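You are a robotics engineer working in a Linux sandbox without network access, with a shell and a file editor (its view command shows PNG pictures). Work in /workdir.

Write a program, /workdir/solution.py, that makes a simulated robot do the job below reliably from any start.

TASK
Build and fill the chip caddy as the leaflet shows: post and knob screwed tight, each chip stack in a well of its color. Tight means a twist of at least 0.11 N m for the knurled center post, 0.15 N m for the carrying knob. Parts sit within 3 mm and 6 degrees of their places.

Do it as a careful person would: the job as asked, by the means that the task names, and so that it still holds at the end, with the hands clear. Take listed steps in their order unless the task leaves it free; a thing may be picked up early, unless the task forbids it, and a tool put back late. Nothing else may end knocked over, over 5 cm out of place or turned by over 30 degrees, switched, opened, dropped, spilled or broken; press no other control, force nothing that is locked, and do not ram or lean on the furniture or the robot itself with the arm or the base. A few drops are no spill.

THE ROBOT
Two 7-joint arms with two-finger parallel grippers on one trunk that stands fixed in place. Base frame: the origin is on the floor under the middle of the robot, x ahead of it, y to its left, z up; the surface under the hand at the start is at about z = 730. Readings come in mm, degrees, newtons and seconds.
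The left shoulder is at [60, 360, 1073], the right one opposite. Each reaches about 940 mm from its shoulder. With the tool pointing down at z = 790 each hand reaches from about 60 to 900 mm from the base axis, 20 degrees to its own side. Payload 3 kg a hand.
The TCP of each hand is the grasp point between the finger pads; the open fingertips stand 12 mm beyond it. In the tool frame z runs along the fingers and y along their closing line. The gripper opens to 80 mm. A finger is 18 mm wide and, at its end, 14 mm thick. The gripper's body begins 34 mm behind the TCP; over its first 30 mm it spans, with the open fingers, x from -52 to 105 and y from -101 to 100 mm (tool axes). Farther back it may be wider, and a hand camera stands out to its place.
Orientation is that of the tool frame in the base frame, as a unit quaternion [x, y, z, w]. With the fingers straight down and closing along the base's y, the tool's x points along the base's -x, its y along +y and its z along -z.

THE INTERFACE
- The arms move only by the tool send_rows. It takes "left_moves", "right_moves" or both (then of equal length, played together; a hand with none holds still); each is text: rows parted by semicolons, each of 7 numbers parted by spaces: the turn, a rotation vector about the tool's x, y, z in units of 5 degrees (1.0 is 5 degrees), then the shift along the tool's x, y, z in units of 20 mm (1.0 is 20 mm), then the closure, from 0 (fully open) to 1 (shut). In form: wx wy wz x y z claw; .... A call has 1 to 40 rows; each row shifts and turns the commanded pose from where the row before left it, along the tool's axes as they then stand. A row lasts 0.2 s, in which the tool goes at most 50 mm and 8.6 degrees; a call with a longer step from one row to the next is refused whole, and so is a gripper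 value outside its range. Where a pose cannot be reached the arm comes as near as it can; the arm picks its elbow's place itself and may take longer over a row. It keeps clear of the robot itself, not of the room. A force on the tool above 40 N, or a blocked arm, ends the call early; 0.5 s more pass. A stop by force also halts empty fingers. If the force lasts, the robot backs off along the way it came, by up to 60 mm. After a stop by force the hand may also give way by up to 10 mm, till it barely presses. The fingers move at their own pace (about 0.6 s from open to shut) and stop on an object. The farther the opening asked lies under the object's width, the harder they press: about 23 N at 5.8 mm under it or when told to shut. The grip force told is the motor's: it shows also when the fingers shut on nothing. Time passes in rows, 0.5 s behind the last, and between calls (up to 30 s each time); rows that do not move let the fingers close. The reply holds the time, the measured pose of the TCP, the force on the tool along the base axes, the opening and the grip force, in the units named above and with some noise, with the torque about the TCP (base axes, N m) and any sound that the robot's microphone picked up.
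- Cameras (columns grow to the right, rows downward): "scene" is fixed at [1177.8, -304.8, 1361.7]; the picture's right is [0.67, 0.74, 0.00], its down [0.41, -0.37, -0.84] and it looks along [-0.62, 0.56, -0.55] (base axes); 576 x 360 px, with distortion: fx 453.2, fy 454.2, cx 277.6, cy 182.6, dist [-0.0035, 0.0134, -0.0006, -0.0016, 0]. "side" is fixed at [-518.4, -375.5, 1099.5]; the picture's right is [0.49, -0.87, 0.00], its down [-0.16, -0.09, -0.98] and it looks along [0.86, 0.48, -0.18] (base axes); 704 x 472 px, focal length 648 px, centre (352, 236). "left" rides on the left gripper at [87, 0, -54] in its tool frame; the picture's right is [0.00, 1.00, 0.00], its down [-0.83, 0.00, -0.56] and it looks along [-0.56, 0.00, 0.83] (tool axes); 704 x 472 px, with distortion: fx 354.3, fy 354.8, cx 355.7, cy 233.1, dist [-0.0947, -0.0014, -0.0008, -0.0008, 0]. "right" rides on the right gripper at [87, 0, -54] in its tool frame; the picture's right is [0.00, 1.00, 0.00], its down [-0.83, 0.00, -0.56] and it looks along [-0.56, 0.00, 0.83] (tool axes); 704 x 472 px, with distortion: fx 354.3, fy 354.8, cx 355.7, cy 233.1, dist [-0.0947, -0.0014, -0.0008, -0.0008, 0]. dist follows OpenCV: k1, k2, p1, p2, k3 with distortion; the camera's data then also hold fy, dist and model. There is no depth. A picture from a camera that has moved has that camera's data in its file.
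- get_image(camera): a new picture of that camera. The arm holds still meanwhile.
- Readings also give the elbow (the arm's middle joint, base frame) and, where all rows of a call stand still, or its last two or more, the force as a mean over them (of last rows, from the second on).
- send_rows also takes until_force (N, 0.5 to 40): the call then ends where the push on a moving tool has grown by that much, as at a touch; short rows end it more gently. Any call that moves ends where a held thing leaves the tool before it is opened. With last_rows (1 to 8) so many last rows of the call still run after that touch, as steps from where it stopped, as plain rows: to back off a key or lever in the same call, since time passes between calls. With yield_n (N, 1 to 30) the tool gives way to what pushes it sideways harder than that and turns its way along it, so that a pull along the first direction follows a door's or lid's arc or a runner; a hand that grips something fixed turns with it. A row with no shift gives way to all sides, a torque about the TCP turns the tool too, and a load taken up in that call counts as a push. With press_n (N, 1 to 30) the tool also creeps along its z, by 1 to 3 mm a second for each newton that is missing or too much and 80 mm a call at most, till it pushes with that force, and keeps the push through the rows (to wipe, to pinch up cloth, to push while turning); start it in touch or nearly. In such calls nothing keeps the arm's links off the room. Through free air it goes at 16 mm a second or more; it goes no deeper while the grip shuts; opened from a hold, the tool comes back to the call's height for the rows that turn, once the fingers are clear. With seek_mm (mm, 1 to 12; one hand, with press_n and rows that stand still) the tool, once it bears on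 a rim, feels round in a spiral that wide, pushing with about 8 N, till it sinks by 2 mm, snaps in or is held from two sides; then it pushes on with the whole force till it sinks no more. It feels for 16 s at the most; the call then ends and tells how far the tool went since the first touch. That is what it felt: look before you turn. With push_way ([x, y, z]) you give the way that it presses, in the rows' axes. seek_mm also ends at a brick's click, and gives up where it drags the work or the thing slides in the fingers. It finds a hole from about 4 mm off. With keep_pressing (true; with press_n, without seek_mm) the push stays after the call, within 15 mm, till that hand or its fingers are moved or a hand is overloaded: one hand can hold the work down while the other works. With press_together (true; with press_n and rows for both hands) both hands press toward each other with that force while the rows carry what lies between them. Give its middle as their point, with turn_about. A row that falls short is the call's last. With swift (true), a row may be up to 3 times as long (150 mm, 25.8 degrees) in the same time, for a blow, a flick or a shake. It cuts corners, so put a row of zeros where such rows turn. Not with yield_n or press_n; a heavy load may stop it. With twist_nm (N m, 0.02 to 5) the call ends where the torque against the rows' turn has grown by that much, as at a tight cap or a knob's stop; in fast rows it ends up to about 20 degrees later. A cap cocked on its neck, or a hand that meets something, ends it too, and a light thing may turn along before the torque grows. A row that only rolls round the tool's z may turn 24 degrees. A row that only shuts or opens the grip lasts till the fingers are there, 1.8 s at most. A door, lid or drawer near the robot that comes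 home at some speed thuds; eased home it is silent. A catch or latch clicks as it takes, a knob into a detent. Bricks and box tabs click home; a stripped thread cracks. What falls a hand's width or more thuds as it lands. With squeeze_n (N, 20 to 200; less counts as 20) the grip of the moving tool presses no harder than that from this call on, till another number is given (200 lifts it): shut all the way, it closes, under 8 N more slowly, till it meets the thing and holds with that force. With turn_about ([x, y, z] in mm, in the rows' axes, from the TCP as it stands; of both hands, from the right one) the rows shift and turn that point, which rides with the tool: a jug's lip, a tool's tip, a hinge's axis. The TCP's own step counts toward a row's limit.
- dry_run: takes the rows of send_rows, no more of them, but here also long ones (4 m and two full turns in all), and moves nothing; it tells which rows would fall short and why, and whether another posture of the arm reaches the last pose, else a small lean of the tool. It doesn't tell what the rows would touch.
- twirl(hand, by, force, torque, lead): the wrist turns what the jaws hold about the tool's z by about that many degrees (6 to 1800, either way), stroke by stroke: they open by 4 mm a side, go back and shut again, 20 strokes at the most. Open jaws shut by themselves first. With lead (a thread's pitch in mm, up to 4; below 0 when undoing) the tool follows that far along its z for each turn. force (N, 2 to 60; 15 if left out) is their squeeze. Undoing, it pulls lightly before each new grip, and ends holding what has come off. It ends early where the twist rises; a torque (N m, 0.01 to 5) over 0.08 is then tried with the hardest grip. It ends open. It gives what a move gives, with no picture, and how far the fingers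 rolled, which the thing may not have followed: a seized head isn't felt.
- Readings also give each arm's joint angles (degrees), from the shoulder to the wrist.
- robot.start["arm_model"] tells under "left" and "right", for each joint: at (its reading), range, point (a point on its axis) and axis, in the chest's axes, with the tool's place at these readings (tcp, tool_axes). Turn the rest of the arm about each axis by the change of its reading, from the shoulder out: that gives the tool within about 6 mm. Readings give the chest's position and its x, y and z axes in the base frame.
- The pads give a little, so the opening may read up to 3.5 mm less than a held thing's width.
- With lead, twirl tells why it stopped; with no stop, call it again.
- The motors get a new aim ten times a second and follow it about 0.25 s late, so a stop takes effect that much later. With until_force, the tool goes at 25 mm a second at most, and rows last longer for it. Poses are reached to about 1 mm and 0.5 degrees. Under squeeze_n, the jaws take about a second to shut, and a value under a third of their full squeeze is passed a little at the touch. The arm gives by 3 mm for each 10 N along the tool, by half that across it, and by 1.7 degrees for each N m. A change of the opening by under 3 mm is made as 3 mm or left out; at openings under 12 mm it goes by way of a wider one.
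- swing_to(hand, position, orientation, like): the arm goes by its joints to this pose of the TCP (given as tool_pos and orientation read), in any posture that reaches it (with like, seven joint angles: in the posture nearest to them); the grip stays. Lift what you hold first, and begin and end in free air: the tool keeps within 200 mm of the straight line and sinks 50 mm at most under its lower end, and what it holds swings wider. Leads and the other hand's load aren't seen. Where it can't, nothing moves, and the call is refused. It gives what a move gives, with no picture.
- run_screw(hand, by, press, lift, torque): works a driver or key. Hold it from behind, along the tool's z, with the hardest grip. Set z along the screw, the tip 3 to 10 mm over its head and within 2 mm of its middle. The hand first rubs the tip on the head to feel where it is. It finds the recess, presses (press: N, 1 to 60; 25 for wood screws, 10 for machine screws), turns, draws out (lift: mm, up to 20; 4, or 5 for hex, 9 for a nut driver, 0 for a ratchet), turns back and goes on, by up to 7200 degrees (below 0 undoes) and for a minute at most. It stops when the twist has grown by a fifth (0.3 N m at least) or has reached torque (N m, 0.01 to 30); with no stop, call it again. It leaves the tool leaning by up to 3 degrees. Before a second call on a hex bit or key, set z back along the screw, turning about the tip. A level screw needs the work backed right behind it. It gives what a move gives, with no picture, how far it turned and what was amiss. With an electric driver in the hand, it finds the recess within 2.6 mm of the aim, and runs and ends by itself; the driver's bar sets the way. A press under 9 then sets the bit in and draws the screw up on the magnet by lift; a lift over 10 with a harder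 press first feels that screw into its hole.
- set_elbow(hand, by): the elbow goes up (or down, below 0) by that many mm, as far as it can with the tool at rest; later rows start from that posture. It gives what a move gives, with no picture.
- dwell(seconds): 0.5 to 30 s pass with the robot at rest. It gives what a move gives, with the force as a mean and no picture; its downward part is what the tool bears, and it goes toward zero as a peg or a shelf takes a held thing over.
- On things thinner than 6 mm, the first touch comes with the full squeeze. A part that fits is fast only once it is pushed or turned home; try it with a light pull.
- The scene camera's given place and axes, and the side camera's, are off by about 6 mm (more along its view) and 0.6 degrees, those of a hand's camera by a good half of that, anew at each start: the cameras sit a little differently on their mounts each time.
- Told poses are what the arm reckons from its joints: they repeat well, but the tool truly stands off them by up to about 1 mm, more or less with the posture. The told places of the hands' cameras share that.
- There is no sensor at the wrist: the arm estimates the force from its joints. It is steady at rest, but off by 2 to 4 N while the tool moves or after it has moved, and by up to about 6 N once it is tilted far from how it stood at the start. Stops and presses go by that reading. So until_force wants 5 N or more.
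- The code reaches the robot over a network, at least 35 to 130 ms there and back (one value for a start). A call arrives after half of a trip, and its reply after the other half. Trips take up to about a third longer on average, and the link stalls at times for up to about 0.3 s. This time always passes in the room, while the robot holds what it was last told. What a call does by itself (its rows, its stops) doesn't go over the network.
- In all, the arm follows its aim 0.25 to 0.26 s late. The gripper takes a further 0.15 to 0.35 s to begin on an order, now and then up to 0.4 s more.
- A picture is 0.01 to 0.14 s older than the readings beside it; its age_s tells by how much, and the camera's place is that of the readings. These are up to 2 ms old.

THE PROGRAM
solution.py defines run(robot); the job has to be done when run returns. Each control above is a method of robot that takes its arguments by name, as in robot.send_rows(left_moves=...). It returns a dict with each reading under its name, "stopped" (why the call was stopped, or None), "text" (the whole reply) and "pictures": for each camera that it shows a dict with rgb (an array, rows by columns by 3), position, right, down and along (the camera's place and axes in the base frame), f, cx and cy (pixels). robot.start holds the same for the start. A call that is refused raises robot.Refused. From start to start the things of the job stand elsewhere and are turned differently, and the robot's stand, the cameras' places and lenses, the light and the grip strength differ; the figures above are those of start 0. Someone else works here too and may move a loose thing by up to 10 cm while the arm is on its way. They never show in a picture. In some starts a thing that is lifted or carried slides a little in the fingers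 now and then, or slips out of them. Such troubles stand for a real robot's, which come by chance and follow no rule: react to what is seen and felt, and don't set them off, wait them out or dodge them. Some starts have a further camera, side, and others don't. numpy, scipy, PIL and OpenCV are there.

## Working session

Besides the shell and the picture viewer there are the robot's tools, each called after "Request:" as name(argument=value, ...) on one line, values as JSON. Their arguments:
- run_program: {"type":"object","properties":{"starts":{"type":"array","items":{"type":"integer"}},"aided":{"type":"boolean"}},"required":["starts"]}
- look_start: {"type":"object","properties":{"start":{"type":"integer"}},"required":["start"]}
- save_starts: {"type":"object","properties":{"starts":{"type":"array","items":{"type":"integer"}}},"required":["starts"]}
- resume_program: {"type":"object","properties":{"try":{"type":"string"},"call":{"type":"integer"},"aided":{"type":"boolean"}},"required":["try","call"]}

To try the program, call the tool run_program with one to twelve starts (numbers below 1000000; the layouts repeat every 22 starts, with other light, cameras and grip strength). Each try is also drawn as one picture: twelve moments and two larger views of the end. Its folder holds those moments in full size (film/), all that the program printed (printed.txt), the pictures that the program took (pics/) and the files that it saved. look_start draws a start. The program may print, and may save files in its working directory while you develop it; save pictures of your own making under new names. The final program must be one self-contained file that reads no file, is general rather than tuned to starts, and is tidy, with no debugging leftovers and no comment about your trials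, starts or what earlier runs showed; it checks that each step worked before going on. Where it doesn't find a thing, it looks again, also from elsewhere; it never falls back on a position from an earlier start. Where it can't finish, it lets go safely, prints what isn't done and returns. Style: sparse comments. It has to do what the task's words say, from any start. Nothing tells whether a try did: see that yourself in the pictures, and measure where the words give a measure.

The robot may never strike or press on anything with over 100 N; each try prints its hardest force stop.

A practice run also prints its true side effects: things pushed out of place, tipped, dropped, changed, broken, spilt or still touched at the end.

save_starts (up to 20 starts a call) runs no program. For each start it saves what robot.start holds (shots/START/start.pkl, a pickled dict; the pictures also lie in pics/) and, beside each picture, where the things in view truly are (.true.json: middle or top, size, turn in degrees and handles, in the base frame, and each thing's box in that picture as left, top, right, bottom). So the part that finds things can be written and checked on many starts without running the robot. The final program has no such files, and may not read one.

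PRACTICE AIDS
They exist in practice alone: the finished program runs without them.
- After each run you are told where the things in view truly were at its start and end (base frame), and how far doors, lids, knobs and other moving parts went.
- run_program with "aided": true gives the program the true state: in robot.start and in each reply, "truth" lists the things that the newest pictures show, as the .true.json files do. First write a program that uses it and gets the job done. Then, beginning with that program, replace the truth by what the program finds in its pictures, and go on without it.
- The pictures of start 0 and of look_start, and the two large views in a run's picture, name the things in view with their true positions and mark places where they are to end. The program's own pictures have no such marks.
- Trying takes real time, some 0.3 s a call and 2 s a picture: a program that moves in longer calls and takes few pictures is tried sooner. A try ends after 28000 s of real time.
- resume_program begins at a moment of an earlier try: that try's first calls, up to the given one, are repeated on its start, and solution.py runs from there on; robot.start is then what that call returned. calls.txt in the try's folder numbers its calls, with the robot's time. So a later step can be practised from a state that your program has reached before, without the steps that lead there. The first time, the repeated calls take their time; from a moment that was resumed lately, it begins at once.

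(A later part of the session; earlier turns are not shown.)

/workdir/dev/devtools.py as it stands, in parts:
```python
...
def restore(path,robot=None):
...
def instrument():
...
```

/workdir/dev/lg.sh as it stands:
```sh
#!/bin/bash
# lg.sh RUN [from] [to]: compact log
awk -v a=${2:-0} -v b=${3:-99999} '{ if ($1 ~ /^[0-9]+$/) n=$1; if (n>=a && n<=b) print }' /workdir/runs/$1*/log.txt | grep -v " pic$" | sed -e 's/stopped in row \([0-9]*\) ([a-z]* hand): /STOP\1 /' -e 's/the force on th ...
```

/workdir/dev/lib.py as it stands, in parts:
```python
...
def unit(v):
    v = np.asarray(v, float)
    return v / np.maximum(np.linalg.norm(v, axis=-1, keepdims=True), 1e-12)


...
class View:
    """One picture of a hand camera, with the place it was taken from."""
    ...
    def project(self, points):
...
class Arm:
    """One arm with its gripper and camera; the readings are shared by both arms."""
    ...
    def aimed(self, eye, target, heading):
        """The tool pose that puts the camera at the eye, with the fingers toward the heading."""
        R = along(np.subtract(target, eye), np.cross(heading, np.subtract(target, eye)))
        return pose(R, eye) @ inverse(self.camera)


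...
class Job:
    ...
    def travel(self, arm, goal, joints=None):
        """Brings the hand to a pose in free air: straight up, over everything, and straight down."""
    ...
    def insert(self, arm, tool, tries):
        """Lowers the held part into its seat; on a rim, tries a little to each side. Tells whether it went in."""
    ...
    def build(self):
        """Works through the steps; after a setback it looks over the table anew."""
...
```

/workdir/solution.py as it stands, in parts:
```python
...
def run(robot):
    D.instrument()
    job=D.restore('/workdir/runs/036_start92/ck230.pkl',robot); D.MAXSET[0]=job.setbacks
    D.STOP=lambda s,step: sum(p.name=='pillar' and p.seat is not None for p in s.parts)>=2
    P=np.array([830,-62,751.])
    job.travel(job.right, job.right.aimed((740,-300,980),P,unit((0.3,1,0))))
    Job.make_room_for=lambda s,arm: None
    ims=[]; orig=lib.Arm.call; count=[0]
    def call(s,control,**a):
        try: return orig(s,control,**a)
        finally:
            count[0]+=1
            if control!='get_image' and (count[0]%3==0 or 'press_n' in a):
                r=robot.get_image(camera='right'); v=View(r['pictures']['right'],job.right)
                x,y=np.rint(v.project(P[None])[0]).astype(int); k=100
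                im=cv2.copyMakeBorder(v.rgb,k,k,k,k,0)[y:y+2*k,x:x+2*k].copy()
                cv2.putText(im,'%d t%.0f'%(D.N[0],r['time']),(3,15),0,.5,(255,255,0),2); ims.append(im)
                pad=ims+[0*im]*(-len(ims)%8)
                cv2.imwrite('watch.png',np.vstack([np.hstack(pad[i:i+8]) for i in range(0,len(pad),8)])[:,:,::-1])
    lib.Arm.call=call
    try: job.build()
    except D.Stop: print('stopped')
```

Request:
resume_program(try="036_start92", call=230)

```text
start 92: the program crashed; ended at 412 s after 5 calls; force stops 0; side effects: cc handle on the floor; picture: runs/037_start92/film.png
truly, at the start (base frame, mm): caddy base middle [583.0, 196.0, 755.0], turned 0.0 degrees; brass pillar middle [545.0, -42.0, 764.0], turned -65.0 degrees; brass pillar middle [691.0, -59.0, 739.0], turned 80.0 degrees; brass pillar middle [863.0, -1.0, 755.0], turned -57.0 degrees; brass pillar middle [581.0, 24.0, 764.0], turned -101.0 degrees; guide plate middle [366.0, 66.0, 751.0], turned 0.0 degrees; white chip stack middle [819.0, 214.0, 780.0], turned 0.0 degrees; red chip stack middle [745.0, 285.0, 780.0], turned 47.0 degrees; green chip stack middle [796.0, 56.0, 780.0], turned -41.0 degrees; blue chip stack middle [746.0, 141.0, 780.0], turned 141.0 degrees; white chip stack middle [746.0, -6.0, 780.0], turned -176.0 degrees; red chip stack middle [917.0, 132.0, 750.0], turned 85.0 degrees; green chip stack middle [746.0, 213.0, 780.0], turned -78.0 degrees; blue chip stack middle [828.0, 304.0, 780.0], turned 128.0 degrees; purple card deck middle [307.0, 258.0, 783.0], turned 0.0 degrees; purple card deck middle [405.0, 259.0, 783.0], turned 0.0 degrees
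truly, at the end (base frame, mm): caddy base middle [583.0, 196.0, 755.0], turned 1.0 degrees; brass pillar middle [545.0, -42.0, 764.0], turned -65.0 degrees; brass pillar middle [691.0, -59.0, 739.0], turned 80.0 degrees; brass pillar middle [863.0, -1.0, 755.0], turned -57.0 degrees; brass pillar middle [581.0, 24.0, 764.0], turned -101.0 degrees; guide plate middle [366.0, 66.0, 751.0], turned 0.0 degrees; white chip stack middle [819.0, 214.0, 780.0], turned 0.0 degrees; red chip stack middle [745.0, 285.0, 780.0], turned 47.0 degrees; green chip stack middle [796.0, 56.0, 780.0], turned -41.0 degrees; blue chip stack middle [746.0, 141.0, 780.0], turned 141.0 degrees; white chip stack middle [746.0, -6.0, 780.0], turned -176.0 degrees; red chip stack middle [917.0, 132.0, 750.0], turned 85.0 degrees; green chip stack middle [746.0, 213.0, 780.0], turned -78.0 degrees; blue chip stack middle [828.0, 304.0, 780.0], turned 128.0 degrees; purple card deck middle [307.0, 258.0, 783.0], turned 0.0 degrees; purple card deck middle [405.0, 259.0, 783.0], turned 0.0 degrees
Traceback (most recent call last):
  File "solution.py", line 24, in run
    try: job.build()
         ~~~~~~~~~^^
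  File "/workdir/dev/lib.py", line 1931, in build
    self.advance(self.unfinished()[0])
    ~~~~~~~~~~~~^^^^^^^^^^^^^^^^^^^^^^
  File "/workdir/dev/devtools.py", line 65, in <lambda>
    o=getattr(J,name); setattr(J,name,lambda s,*a,**k:fn(o,s,*a,**k))
                                                      ~~^^^^^^^^^^^^
  File "/workdir/dev/devtools.py", line 87, in advance
    try: return o(s,step)
                ~^^^^^^^^
  File "/workdir/dev/lib.py", line 1895, in advance
    return self.tighten(self.slack(step)[0])
           ~~~~~~~~~~~~^^^^^^^^^^^^^^^^^^^^^
  File "/workdir/dev/lib.py", line 1869, in tighten
    tool = self.reach_for(arm, part, tool, joints, width + GAPE)
  File "/workdir/dev/lib.py", line 1758, in reach_for
    self.travel(arm, moved(tool, HOVER * UP), joints)
    ~~~~~~~~~~~^^^^^^^^^^^^^^^^^^^^^^^^^^^^^^^^^^^^^^
  File "/workdir/dev/lib.py", line 1561, in travel
    return arm.go(goal, step=step) if route[-1].tool[2, 3] > goal[2, 3] + 1 else None
           ~~~~~~^^^^^^^^^^^^^^^^^
  File "/workdir/dev/lib.py", line 659, in go
    stopped = self.move(goal, step)
  File "/workdir/dev/lib.py", line 654, in move
    return self.send(np.c_[rotation_vector(steps[:, :3, :3]) / 5, steps[:, :3, 3] / 20], **options)
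           ~~~~~~~~~^^^^^^^^^^^^^^^^^^^^^^^^^^^^^^^^^^^^^^^^^^^^^^^^^^^^^^^^^^^^^^^^^^^^^^^^^^^^^^^
  File "/workdir/dev/lib.py", line 640, in send
    stopped = self.call("send_rows", **{f"{self.side}_moves": text}, **options)
  File "solution.py", line 20, in call
    cv2.putText(im,'%d t%.0f'%(D.N[0],r['time']),(3,15),0,.5,(255,255,0),2); ims.append(im)
                                      ~^^^^^^^^
KeyError: 'time'
```

View /workdir/runs/037_start92/film.png

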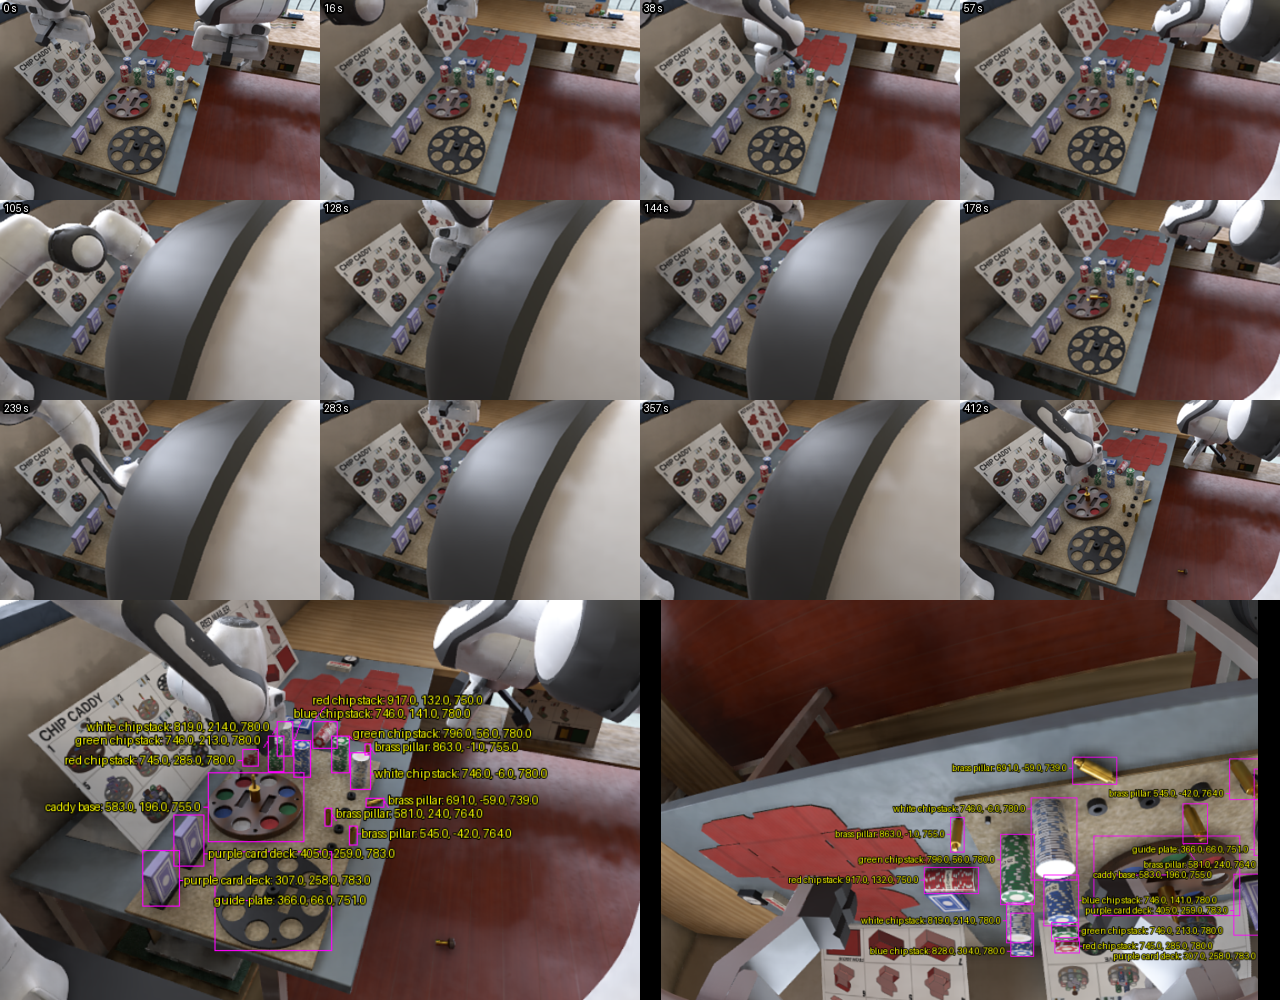

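```bash
cd /workdir; cat runs/037_start92/log.txt; ls runs/037_start92/film runs/037_start92/pics
```

```text
 231 r swing n0  t407 p=[ 770.3 -207.4  947.9] e=[ 299 -314 1291] q=[ 11  34  -1  92  15  45 -73] F=[0.0, 0.4, 0.0] w=80.0/0.0   (4s)
CHECKPOINT 231 clock 494
 232 l send_ n3  t408 p=[578.9 190.3 949.8] e=[ 226  268 1339] q=[ 23  21  14 119 -66  82 -38] F=[-1.8, -0.4, -0.9] w=80.0/0.1   (2s)
 233 l swing n0  t410 p=[581.5 196.  910.3] e=[ 211  335 1361] q=[  0  14  17 128  -7  40 -82] F=[-2.2, -0.8, 0.4] w=80.0/0.2   (2s)
 234 l send_ n2  t411 p=[581.7 196.1 874.4] e=[ 233  334 1349] q=[  1  18  16 128  -9  35 -81] F=[-1.2, -0.4, -0.9] w=80.0/0.1   (1s)
runs/037_start92/film:
00_0s.png
01_16s.png
02_38s.png
03_57s.png
04_105s.png
05_128s.png
06_144s.png
07_178s.png
08_239s.png
09_283s.png
10_357s.png
11_412s.png

runs/037_start92/pics:
262_left.json
262_left.png
267_right.json
267_right.png
```

```bash
cd /workdir; sed -i "s/ck230/ck196/; s/r\['time'\]/s.readings['time']/; s/count\[0\]%3==0 or 'press_n' in a/True/; s/D.STOP=lambda s,step: .*/D.STOP=lambda s,step: any(p.name=='post' and p.seat is not None for p in s.parts)/; s/(740,-300,980)/(880,-330,1000)/; s/unit((0.3,1,0))/unit((-0.2,1,0))/" solution.py; cat solution.py
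```

```text
import sys; sys.path.insert(0,'/workdir/dev')
import lib, devtools as D
from lib import *
def run(robot):
    D.instrument()
    job=D.restore('/workdir/runs/036_start92/ck196.pkl',robot); D.MAXSET[0]=job.setbacks
    D.STOP=lambda s,step: any(p.name=='post' and p.seat is not None for p in s.parts)
    P=np.array([830,-62,751.])
    job.travel(job.right, job.right.aimed((880,-330,1000),P,unit((-0.2,1,0))))
    Job.make_room_for=lambda s,arm: None
    ims=[]; orig=lib.Arm.call; count=[0]
    def call(s,control,**a):
        try: return orig(s,control,**a)
        finally:
            count[0]+=1
            if control!='get_image' and (True):
                r=robot.get_image(camera='right'); v=View(r['pictures']['right'],job.right)
                x,y=np.rint(v.project(P[None])[0]).astype(int); k=100
                im=cv2.copyMakeBorder(v.rgb,k,k,k,k,0)[y:y+2*k,x:x+2*k].copy()
                cv2.putText(im,'%d t%.0f'%(D.N[0],s.readings['time']),(3,15),0,.5,(255,255,0),2); ims.append(im)
                pad=ims+[0*im]*(-len(ims)%8)
                cv2.imwrite('watch.png',np.vstack([np.hstack(pad[i:i+8]) for i in range(0,len(pad),8)])[:,:,::-1])
    lib.Arm.call=call
    try: job.build()
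    except D.Stop: print('stopped')
```

Request:
resume_program(try="036_start92", call=196)

```text
start 92: the program crashed; ended at 325 s after 0 calls; force stops 0; side effects: none; picture: runs/038_start92/film.png
truly, at the start (base frame, mm): caddy base middle [583.0, 196.0, 755.0], turned 0.0 degrees; brass pillar middle [545.0, -42.0, 764.0], turned -65.0 degrees; brass pillar middle [691.0, -59.0, 739.0], turned 80.0 degrees; brass pillar middle [863.0, -1.0, 755.0], turned -57.0 degrees; brass pillar middle [581.0, 24.0, 764.0], turned -101.0 degrees; guide plate middle [366.0, 66.0, 751.0], turned 0.0 degrees; white chip stack middle [819.0, 214.0, 780.0], turned 0.0 degrees; red chip stack middle [745.0, 285.0, 780.0], turned 47.0 degrees; green chip stack middle [796.0, 56.0, 780.0], turned -41.0 degrees; blue chip stack middle [746.0, 141.0, 780.0], turned 141.0 degrees; white chip stack middle [746.0, -6.0, 780.0], turned -176.0 degrees; red chip stack middle [917.0, 132.0, 750.0], turned 85.0 degrees; green chip stack middle [746.0, 213.0, 780.0], turned -78.0 degrees; blue chip stack middle [828.0, 304.0, 780.0], turned 128.0 degrees; purple card deck middle [307.0, 258.0, 783.0], turned 0.0 degrees; purple card deck middle [405.0, 259.0, 783.0], turned 0.0 degrees
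truly, at the end (base frame, mm): caddy base middle [583.0, 196.0, 755.0], turned 0.0 degrees; brass pillar middle [545.0, -42.0, 764.0], turned -65.0 degrees; brass pillar middle [691.0, -59.0, 739.0], turned 80.0 degrees; brass pillar middle [863.0, -1.0, 755.0], turned -57.0 degrees; brass pillar middle [581.0, 24.0, 764.0], turned -101.0 degrees; guide plate middle [366.0, 66.0, 751.0], turned 0.0 degrees; white chip stack middle [819.0, 214.0, 780.0], turned 0.0 degrees; red chip stack middle [745.0, 285.0, 780.0], turned 47.0 degrees; green chip stack middle [796.0, 56.0, 780.0], turned -41.0 degrees; blue chip stack middle [746.0, 141.0, 780.0], turned 141.0 degrees; white chip stack middle [746.0, -6.0, 780.0], turned -176.0 degrees; red chip stack middle [917.0, 132.0, 750.0], turned 85.0 degrees; green chip stack middle [746.0, 213.0, 780.0], turned -78.0 degrees; blue chip stack middle [828.0, 304.0, 780.0], turned 128.0 degrees; purple card deck middle [307.0, 258.0, 783.0], turned 0.0 degrees; purple card deck middle [405.0, 259.0, 783.0], turned 0.0 degrees
Traceback (most recent call last):
  File "solution.py", line 9, in run
    job.travel(job.right, job.right.aimed((880,-330,1000),P,unit((-0.2,1,0))))
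    ~~~~~~~~~~^^^^^^^^^^^^^^^^^^^^^^^^^^^^^^^^^^^^^^^^^^^^^^^^^^^^^^^^^^^^^^^^
  File "/workdir/dev/lib.py", line 1551, in travel
    raise Trouble(f"the {arm.side} hand cannot reach that pose")
lib.Trouble: the right hand cannot reach that pose
```

```bash
cd /workdir; sed -i "s/(880,-330,1000)/(760,-300,980)/; s/unit((-0.2,1,0))/unit((0.3,1,0))/" solution.py
```

```text
(no output)
```

Request:
resume_program(try="036_start92", call=196)

```text
start 92: the program ran to its end; ended at 378 s after 45 calls; force stops 0; side effects: none; picture: runs/039_start92/film.png
truly, at the start (base frame, mm): caddy base middle [583.0, 196.0, 755.0], turned 0.0 degrees; brass pillar middle [545.0, -42.0, 764.0], turned -65.0 degrees; brass pillar middle [691.0, -59.0, 739.0], turned 80.0 degrees; brass pillar middle [863.0, -1.0, 755.0], turned -57.0 degrees; brass pillar middle [581.0, 24.0, 764.0], turned -101.0 degrees; guide plate middle [366.0, 66.0, 751.0], turned 0.0 degrees; white chip stack middle [819.0, 214.0, 780.0], turned 0.0 degrees; red chip stack middle [745.0, 285.0, 780.0], turned 47.0 degrees; green chip stack middle [796.0, 56.0, 780.0], turned -41.0 degrees; blue chip stack middle [746.0, 141.0, 780.0], turned 141.0 degrees; white chip stack middle [746.0, -6.0, 780.0], turned -176.0 degrees; red chip stack middle [917.0, 132.0, 750.0], turned 85.0 degrees; green chip stack middle [746.0, 213.0, 780.0], turned -78.0 degrees; blue chip stack middle [828.0, 304.0, 780.0], turned 128.0 degrees; purple card deck middle [307.0, 258.0, 783.0], turned 0.0 degrees; purple card deck middle [405.0, 259.0, 783.0], turned 0.0 degrees
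truly, at the end (base frame, mm): caddy base middle [582.0, 196.0, 755.0], turned 0.0 degrees; brass pillar middle [545.0, -42.0, 764.0], turned -65.0 degrees; brass pillar middle [691.0, -59.0, 739.0], turned 80.0 degrees; brass pillar middle [863.0, -1.0, 755.0], turned -57.0 degrees; brass pillar middle [581.0, 24.0, 764.0], turned -101.0 degrees; guide plate middle [366.0, 66.0, 751.0], turned 0.0 degrees; white chip stack middle [819.0, 214.0, 780.0], turned 0.0 degrees; red chip stack middle [745.0, 285.0, 780.0], turned 47.0 degrees; green chip stack middle [796.0, 56.0, 780.0], turned -41.0 degrees; blue chip stack middle [746.0, 141.0, 780.0], turned 141.0 degrees; white chip stack middle [746.0, -6.0, 780.0], turned -176.0 degrees; red chip stack middle [917.0, 132.0, 750.0], turned 85.0 degrees; green chip stack middle [746.0, 213.0, 780.0], turned -78.0 degrees; blue chip stack middle [828.0, 304.0, 780.0], turned 128.0 degrees; purple card deck middle [307.0, 258.0, 783.0], turned 0.0 degrees; purple card deck middle [405.0, 259.0, 783.0], turned 0.0 degrees
stopped
```

View /workdir/runs/039_start92/watch.png

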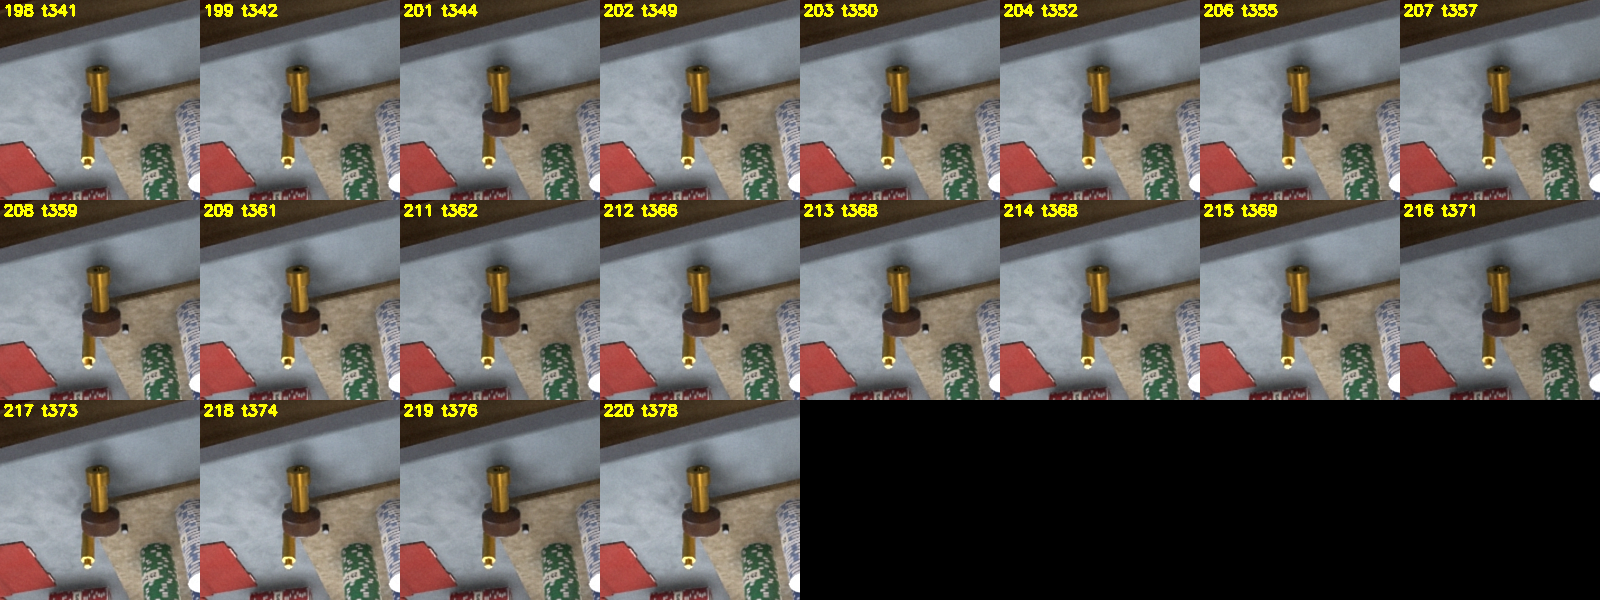

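```bash
cd /workdir; W=150 dev/lg.sh 039_start92 | cut -c1-150 | head -70
```

```text
 197 r swing n0 t328 p=[ 787.2 -207.7 947.2] e=[ 319 -313 1267] q=[ 11 39 -2 82 16 55 -72] F=[0.5, 0.3, -0.7] w=80.0/0.0 (2s)
CHECKPOINT 197 clock 4
TAKE post [535. 59.5 751.1] tilt90 left cost12.3 lean64 h58 tilts 27/64 -> seat [581.3 195.8 793.9]
 198 l swing n0 t341 p=[517. 76.1 950.1] e=[ 186 376 1374] q=[-44 13 70 142 -54 11 27] F=[-0.7, -2.3, -0.8] w=79.4/0.0 (11s)
 199 l n6 t342 p=[516. 76.2 828.2] e=[ 286 374 1309] q=[ -17 32 39 131 -105 12 70] F=[-2.0, -1.7, 0.2] w=79.4/0.0 (2s)
 there post True q0.76 col0.67 c=[534.9 59.9 751.1] tilt90.0 moved=[-0.1 0.4 -0. ] 0.0deg err=
 201 l n1 t344 p=[517. 77.6 826.8] F=[-1.5, -1.7, -1.1] w=17.3/0.0 (1s)
 202 l n20 U t349 p=[516.3 76.2 757.2] F=[-3.3, -2.2, 0.8] w=17.3/0.1 (4s)
 203 l n1 t350 p=[516.3 76.3 757.2] F=[-3.2, -2.5, 0.8] w=7.4/27.2 (2s)
 204 l n4 t352 p=[516. 76.5 791.8] e=[ 310 379 1282] q=[ -16 38 39 128 -114 15 75] F=[-3.1, -2.1, -2.7] w=7.4/27.2 (3s)
 load post True q0.00 col0.69 c=[534.4 60.1 785.9] tilt89.9 moved=[-0.1 0.1 0.3] 0.0deg err=
 206 l n9 t355 p=[516. 76.3 910.1] e=[ 217 365 1359] q=[-25 17 48 139 -71 8 41] F=[-2.0, -3.8, -2.5] w=7.4/27.4 (5s)
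 207 l swing n0 t357 p=[638.7 125.7 970.4] e=[ 264 375 1328] q=[-22 28 49 107 -25 56 -2] F=[-1.7, -0.5, -3.3] w=7.4/27.3 (5s)
 208 l swing n0 t359 p=[579.4 189.3 910.3] e=[ 247 260 1322] q=[ 23 26 14 118 -68 81 -35] F=[-3.0, -1.0, -1.6] w=7.4/26.7 (4s)
 209 l n4 t361 p=[578.3 190.2 855.5] e=[ 272 248 1295] q=[ 23 33 13 116 -70 79 -30] F=[-1.8, -2.8, -1.6] w=7.4/27.5 (2s)
 load post True q0.00 col0.87 c=[581.2 194.8 830.6] tilt0.1 moved=[-0.2 -1. -0.1] 0.1deg err=
 caddy base True q0.82 col0.41 c=[581.9 195.7 755.9] tilt0.0 moved=[ 0.6 -0.1 -0.1] 0.0deg err=
 211 l n1 t362 p=[583.9 188. 856. ] F=[-3.9, 0.0, -0.3] w=7.4/27.2 (2s)
 212 l n30 U t366 p=[584.6 188.3 831.7] F=[-1.6, -0.5, 1.5] w=7.4/26.3 STOP18 touch (7s)
 213 l n15 U t368 p=[584.5 188. 831.7] F=[-0.3, -0.4, 1.0] w=7.4/27.3 STOP4 touch (3s)
 touch 13.1
 214 l n1 t368 p=[584.4 188.1 834.5] F=[-0.7, -1.3, -2.4] w=7.4/27.5 (2s)
 215 l n1 t369 p=[578.3 190.2 834.9] F=[-0.5, -2.6, -2.6] w=7.4/27.4 (1s)
 216 l n17 U t371 p=[578.9 190.3 830.5] F=[-2.6, -1.8, -2.2] w=7.4/27.0 STOP5 touch (3s)
 217 l n14 U t373 p=[579. 190. 824.9] F=[-3.4, -1.4, 0.0] w=7.4/27.2 STOP6 touch (5s)
 touch 6.2
 LOWER True off=[ 0.2 -0.1 6.3] [13.1 6.2]
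 218 l n1 t374 p=[579.1 190. 825. ] F=[-3.4, -1.3, 0.4] w=13.4/0.0 (2s)
 219 l n5 t376 p=[578.6 190.2 893.8] e=[ 253 256 1315] q=[ 23 28 13 117 -68 80 -34] F=[-2.1, -2.5, -0.6] w=13.4/0.2 (2s)
 220 l n1 t378 p=[578.7 190.1 894.3] F=[-2.1, -2.8, -0.7] w=80.0/0.1 (1s)
 caddy base True q0.80 col0.52 c=[580.9 196. 755.9] tilt0.0 moved=[-0.9 0.3 -0. ] 0.0deg err=
 seated post True q0.90 col0.95 c=[581. 196.1 799.3] tilt0.2 moved=[0.1 0.2 5.4] 0.2deg err=
CHECKPOINT 221 clock 131
```

```bash
cd /workdir; cat > solution.py <<'EOF'
import sys; sys.path.insert(0,'/workdir/dev')
import lib, devtools as D
from lib import *
def run(robot):
    job=D.restore('/workdir/runs/036_start92/ck196.pkl',robot)
    P=np.array([830,-62,751.]); ims=[]
    job.travel(job.right, job.right.aimed((800,-200,900),P,unit((0.3,1,0))))
    for _ in range(40):
        t=robot.dwell(seconds=15)['time']
        r=robot.get_image(camera='right'); v=View(r['pictures']['right'],job.right)
        x,y=np.rint(v.project(P[None])[0]).astype(int); k=100
        im=cv2.copyMakeBorder(v.rgb,k,k,k,k,0)[y:y+2*k,x:x+2*k].copy()
        cv2.putText(im,'t%.0f'%t,(3,15),0,.5,(255,255,0),2); ims.append(im)
    cv2.imwrite('watch.png',np.vstack([np.hstack(ims[i:i+8]) for i in range(0,len(ims),8)])[:,:,::-1])
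EOF
sed -i "s/(800,-200,900)/(760,-300,980)/" solution.py
```

```text
(no output)
```

Request:
resume_program(try="036_start92", call=196)

```text
start 92: the program ran to its end; ended at 953 s after 81 calls; force stops 0; side effects: none; picture: runs/040_start92/film.png
truly, at the start (base frame, mm): caddy base middle [583.0, 196.0, 755.0], turned 0.0 degrees; brass pillar middle [545.0, -42.0, 764.0], turned -65.0 degrees; brass pillar middle [691.0, -59.0, 739.0], turned 80.0 degrees; brass pillar middle [863.0, -1.0, 755.0], turned -57.0 degrees; brass pillar middle [581.0, 24.0, 764.0], turned -101.0 degrees; guide plate middle [366.0, 66.0, 751.0], turned 0.0 degrees; white chip stack middle [819.0, 214.0, 780.0], turned 0.0 degrees; red chip stack middle [745.0, 285.0, 780.0], turned 47.0 degrees; green chip stack middle [796.0, 56.0, 780.0], turned -41.0 degrees; blue chip stack middle [746.0, 141.0, 780.0], turned 141.0 degrees; white chip stack middle [746.0, -6.0, 780.0], turned -176.0 degrees; red chip stack middle [917.0, 132.0, 750.0], turned 85.0 degrees; green chip stack middle [746.0, 213.0, 780.0], turned -78.0 degrees; blue chip stack middle [828.0, 304.0, 780.0], turned 128.0 degrees; purple card deck middle [307.0, 258.0, 783.0], turned 0.0 degrees; purple card deck middle [405.0, 259.0, 783.0], turned 0.0 degrees
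truly, at the end (base frame, mm): caddy base middle [583.0, 196.0, 755.0], turned 0.0 degrees; brass pillar middle [545.0, -42.0, 764.0], turned -65.0 degrees; brass pillar middle [691.0, -59.0, 739.0], turned 80.0 degrees; brass pillar middle [863.0, -1.0, 755.0], turned -57.0 degrees; brass pillar middle [581.0, 24.0, 764.0], turned -101.0 degrees; guide plate middle [366.0, 66.0, 751.0], turned 0.0 degrees; white chip stack middle [819.0, 214.0, 780.0], turned 0.0 degrees; red chip stack middle [745.0, 285.0, 780.0], turned 47.0 degrees; green chip stack middle [796.0, 56.0, 780.0], turned -41.0 degrees; blue chip stack middle [746.0, 141.0, 780.0], turned 141.0 degrees; white chip stack middle [746.0, -6.0, 780.0], turned -176.0 degrees; red chip stack middle [917.0, 132.0, 750.0], turned 85.0 degrees; green chip stack middle [746.0, 213.0, 780.0], turned -78.0 degrees; blue chip stack middle [828.0, 304.0, 780.0], turned 128.0 degrees; purple card deck middle [307.0, 258.0, 783.0], turned 0.0 degrees; purple card deck middle [405.0, 259.0, 783.0], turned 0.0 degrees
```

View /workdir/runs/040_start92/watch.png

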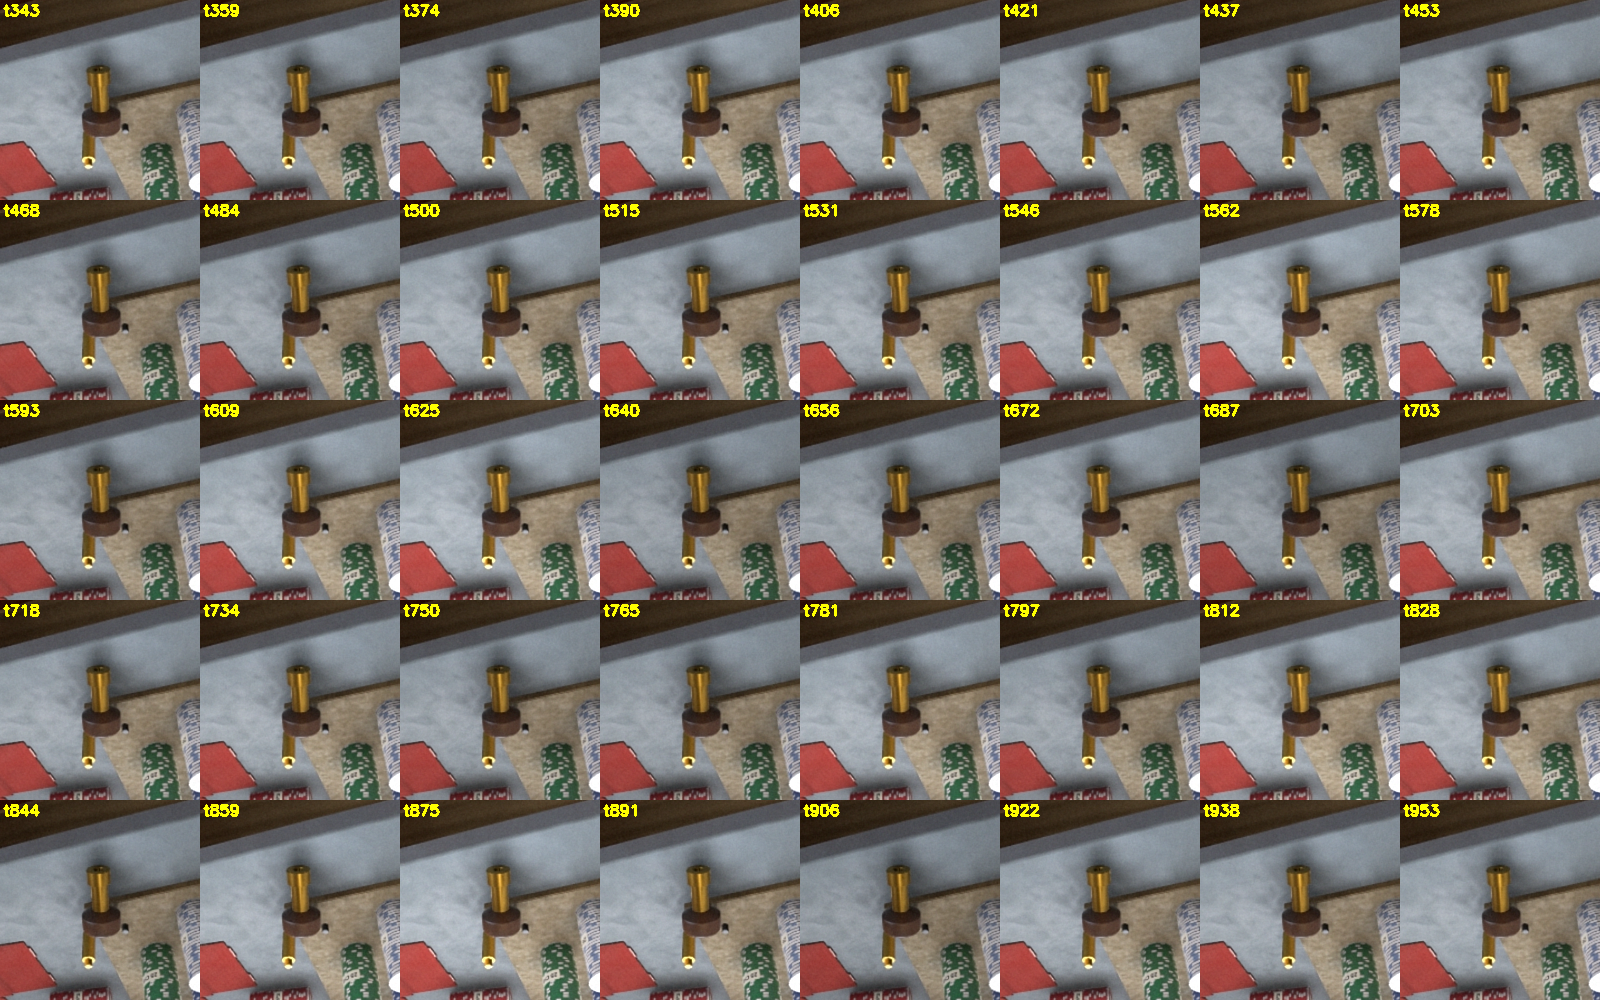

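```bash
cd /workdir; cat > solution.py <<'EOF'
import sys; sys.path.insert(0,'/workdir/dev')
import lib, devtools as D
from lib import *
def run(robot):
    D.instrument()
    job=D.restore('/workdir/runs/036_start92/ck230.pkl',robot); D.MAXSET[0]=job.setbacks
    P=np.array([830,-62,751.]); ims=[]
    def shot(side):
        r=robot.get_image(camera=side); im=cv2.resize(r['pictures'][side]['rgb'],(528,354))
        cv2.putText(im,'%d t%.0f'%(D.N[0],job.left.readings['time']),(3,15),0,.5,(255,255,0),2); ims.append(im)
        pad=ims+[0*im]*(-len(ims)%3)
        cv2.imwrite('watch.png',np.vstack([np.hstack(pad[i:i+3]) for i in range(0,len(pad),3)])[:,:,::-1])
    shot('side'); shot('right')
    job.travel(job.right, job.right.aimed((760,-300,980),P,unit((0.3,1,0))))
    Job.make_room_for=lambda s,arm: None
    shot('right')
    orig=lib.Arm.call
    def call(s,control,**a):
        try: return orig(s,control,**a)
        finally:
            if control!='get_image': shot('right')
            if len(ims)>=9: raise D.Stop
    lib.Arm.call=call
    try: job.build()
    except D.Stop: print('stopped')
EOF
```

```text
(no output)
```

Request:
resume_program(try="036_start92", call=230)

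```text
start 92: the program ran to its end; ended at 420 s after 17 calls; force stops 0; side effects: cc handle on the floor; cc post is still touched; picture: runs/041_start92/film.png
truly, at the start (base frame, mm): caddy base middle [583.0, 196.0, 755.0], turned 0.0 degrees; brass pillar middle [545.0, -42.0, 764.0], turned -65.0 degrees; brass pillar middle [691.0, -59.0, 739.0], turned 80.0 degrees; brass pillar middle [863.0, -1.0, 755.0], turned -57.0 degrees; brass pillar middle [581.0, 24.0, 764.0], turned -101.0 degrees; guide plate middle [366.0, 66.0, 751.0], turned 0.0 degrees; white chip stack middle [819.0, 214.0, 780.0], turned 0.0 degrees; red chip stack middle [745.0, 285.0, 780.0], turned 47.0 degrees; green chip stack middle [796.0, 56.0, 780.0], turned -41.0 degrees; blue chip stack middle [746.0, 141.0, 780.0], turned 141.0 degrees; white chip stack middle [746.0, -6.0, 780.0], turned -176.0 degrees; red chip stack middle [917.0, 132.0, 750.0], turned 85.0 degrees; green chip stack middle [746.0, 213.0, 780.0], turned -78.0 degrees; blue chip stack middle [828.0, 304.0, 780.0], turned 128.0 degrees; purple card deck middle [307.0, 258.0, 783.0], turned 0.0 degrees; purple card deck middle [405.0, 259.0, 783.0], turned 0.0 degrees
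truly, at the end (base frame, mm): caddy base middle [583.0, 196.0, 755.0], turned 1.0 degrees; brass pillar middle [545.0, -42.0, 764.0], turned -65.0 degrees; brass pillar middle [691.0, -59.0, 739.0], turned 80.0 degrees; brass pillar middle [863.0, -1.0, 755.0], turned -57.0 degrees; brass pillar middle [581.0, 24.0, 764.0], turned -101.0 degrees; guide plate middle [366.0, 66.0, 751.0], turned 0.0 degrees; white chip stack middle [819.0, 214.0, 780.0], turned 0.0 degrees; red chip stack middle [745.0, 285.0, 780.0], turned 47.0 degrees; green chip stack middle [796.0, 56.0, 780.0], turned -41.0 degrees; blue chip stack middle [746.0, 141.0, 780.0], turned 141.0 degrees; white chip stack middle [746.0, -6.0, 780.0], turned -176.0 degrees; red chip stack middle [917.0, 132.0, 750.0], turned 85.0 degrees; green chip stack middle [746.0, 213.0, 780.0], turned -78.0 degrees; blue chip stack middle [828.0, 304.0, 780.0], turned 128.0 degrees; purple card deck middle [307.0, 258.0, 783.0], turned 0.0 degrees; purple card deck middle [405.0, 259.0, 783.0], turned 0.0 degrees
stopped
```

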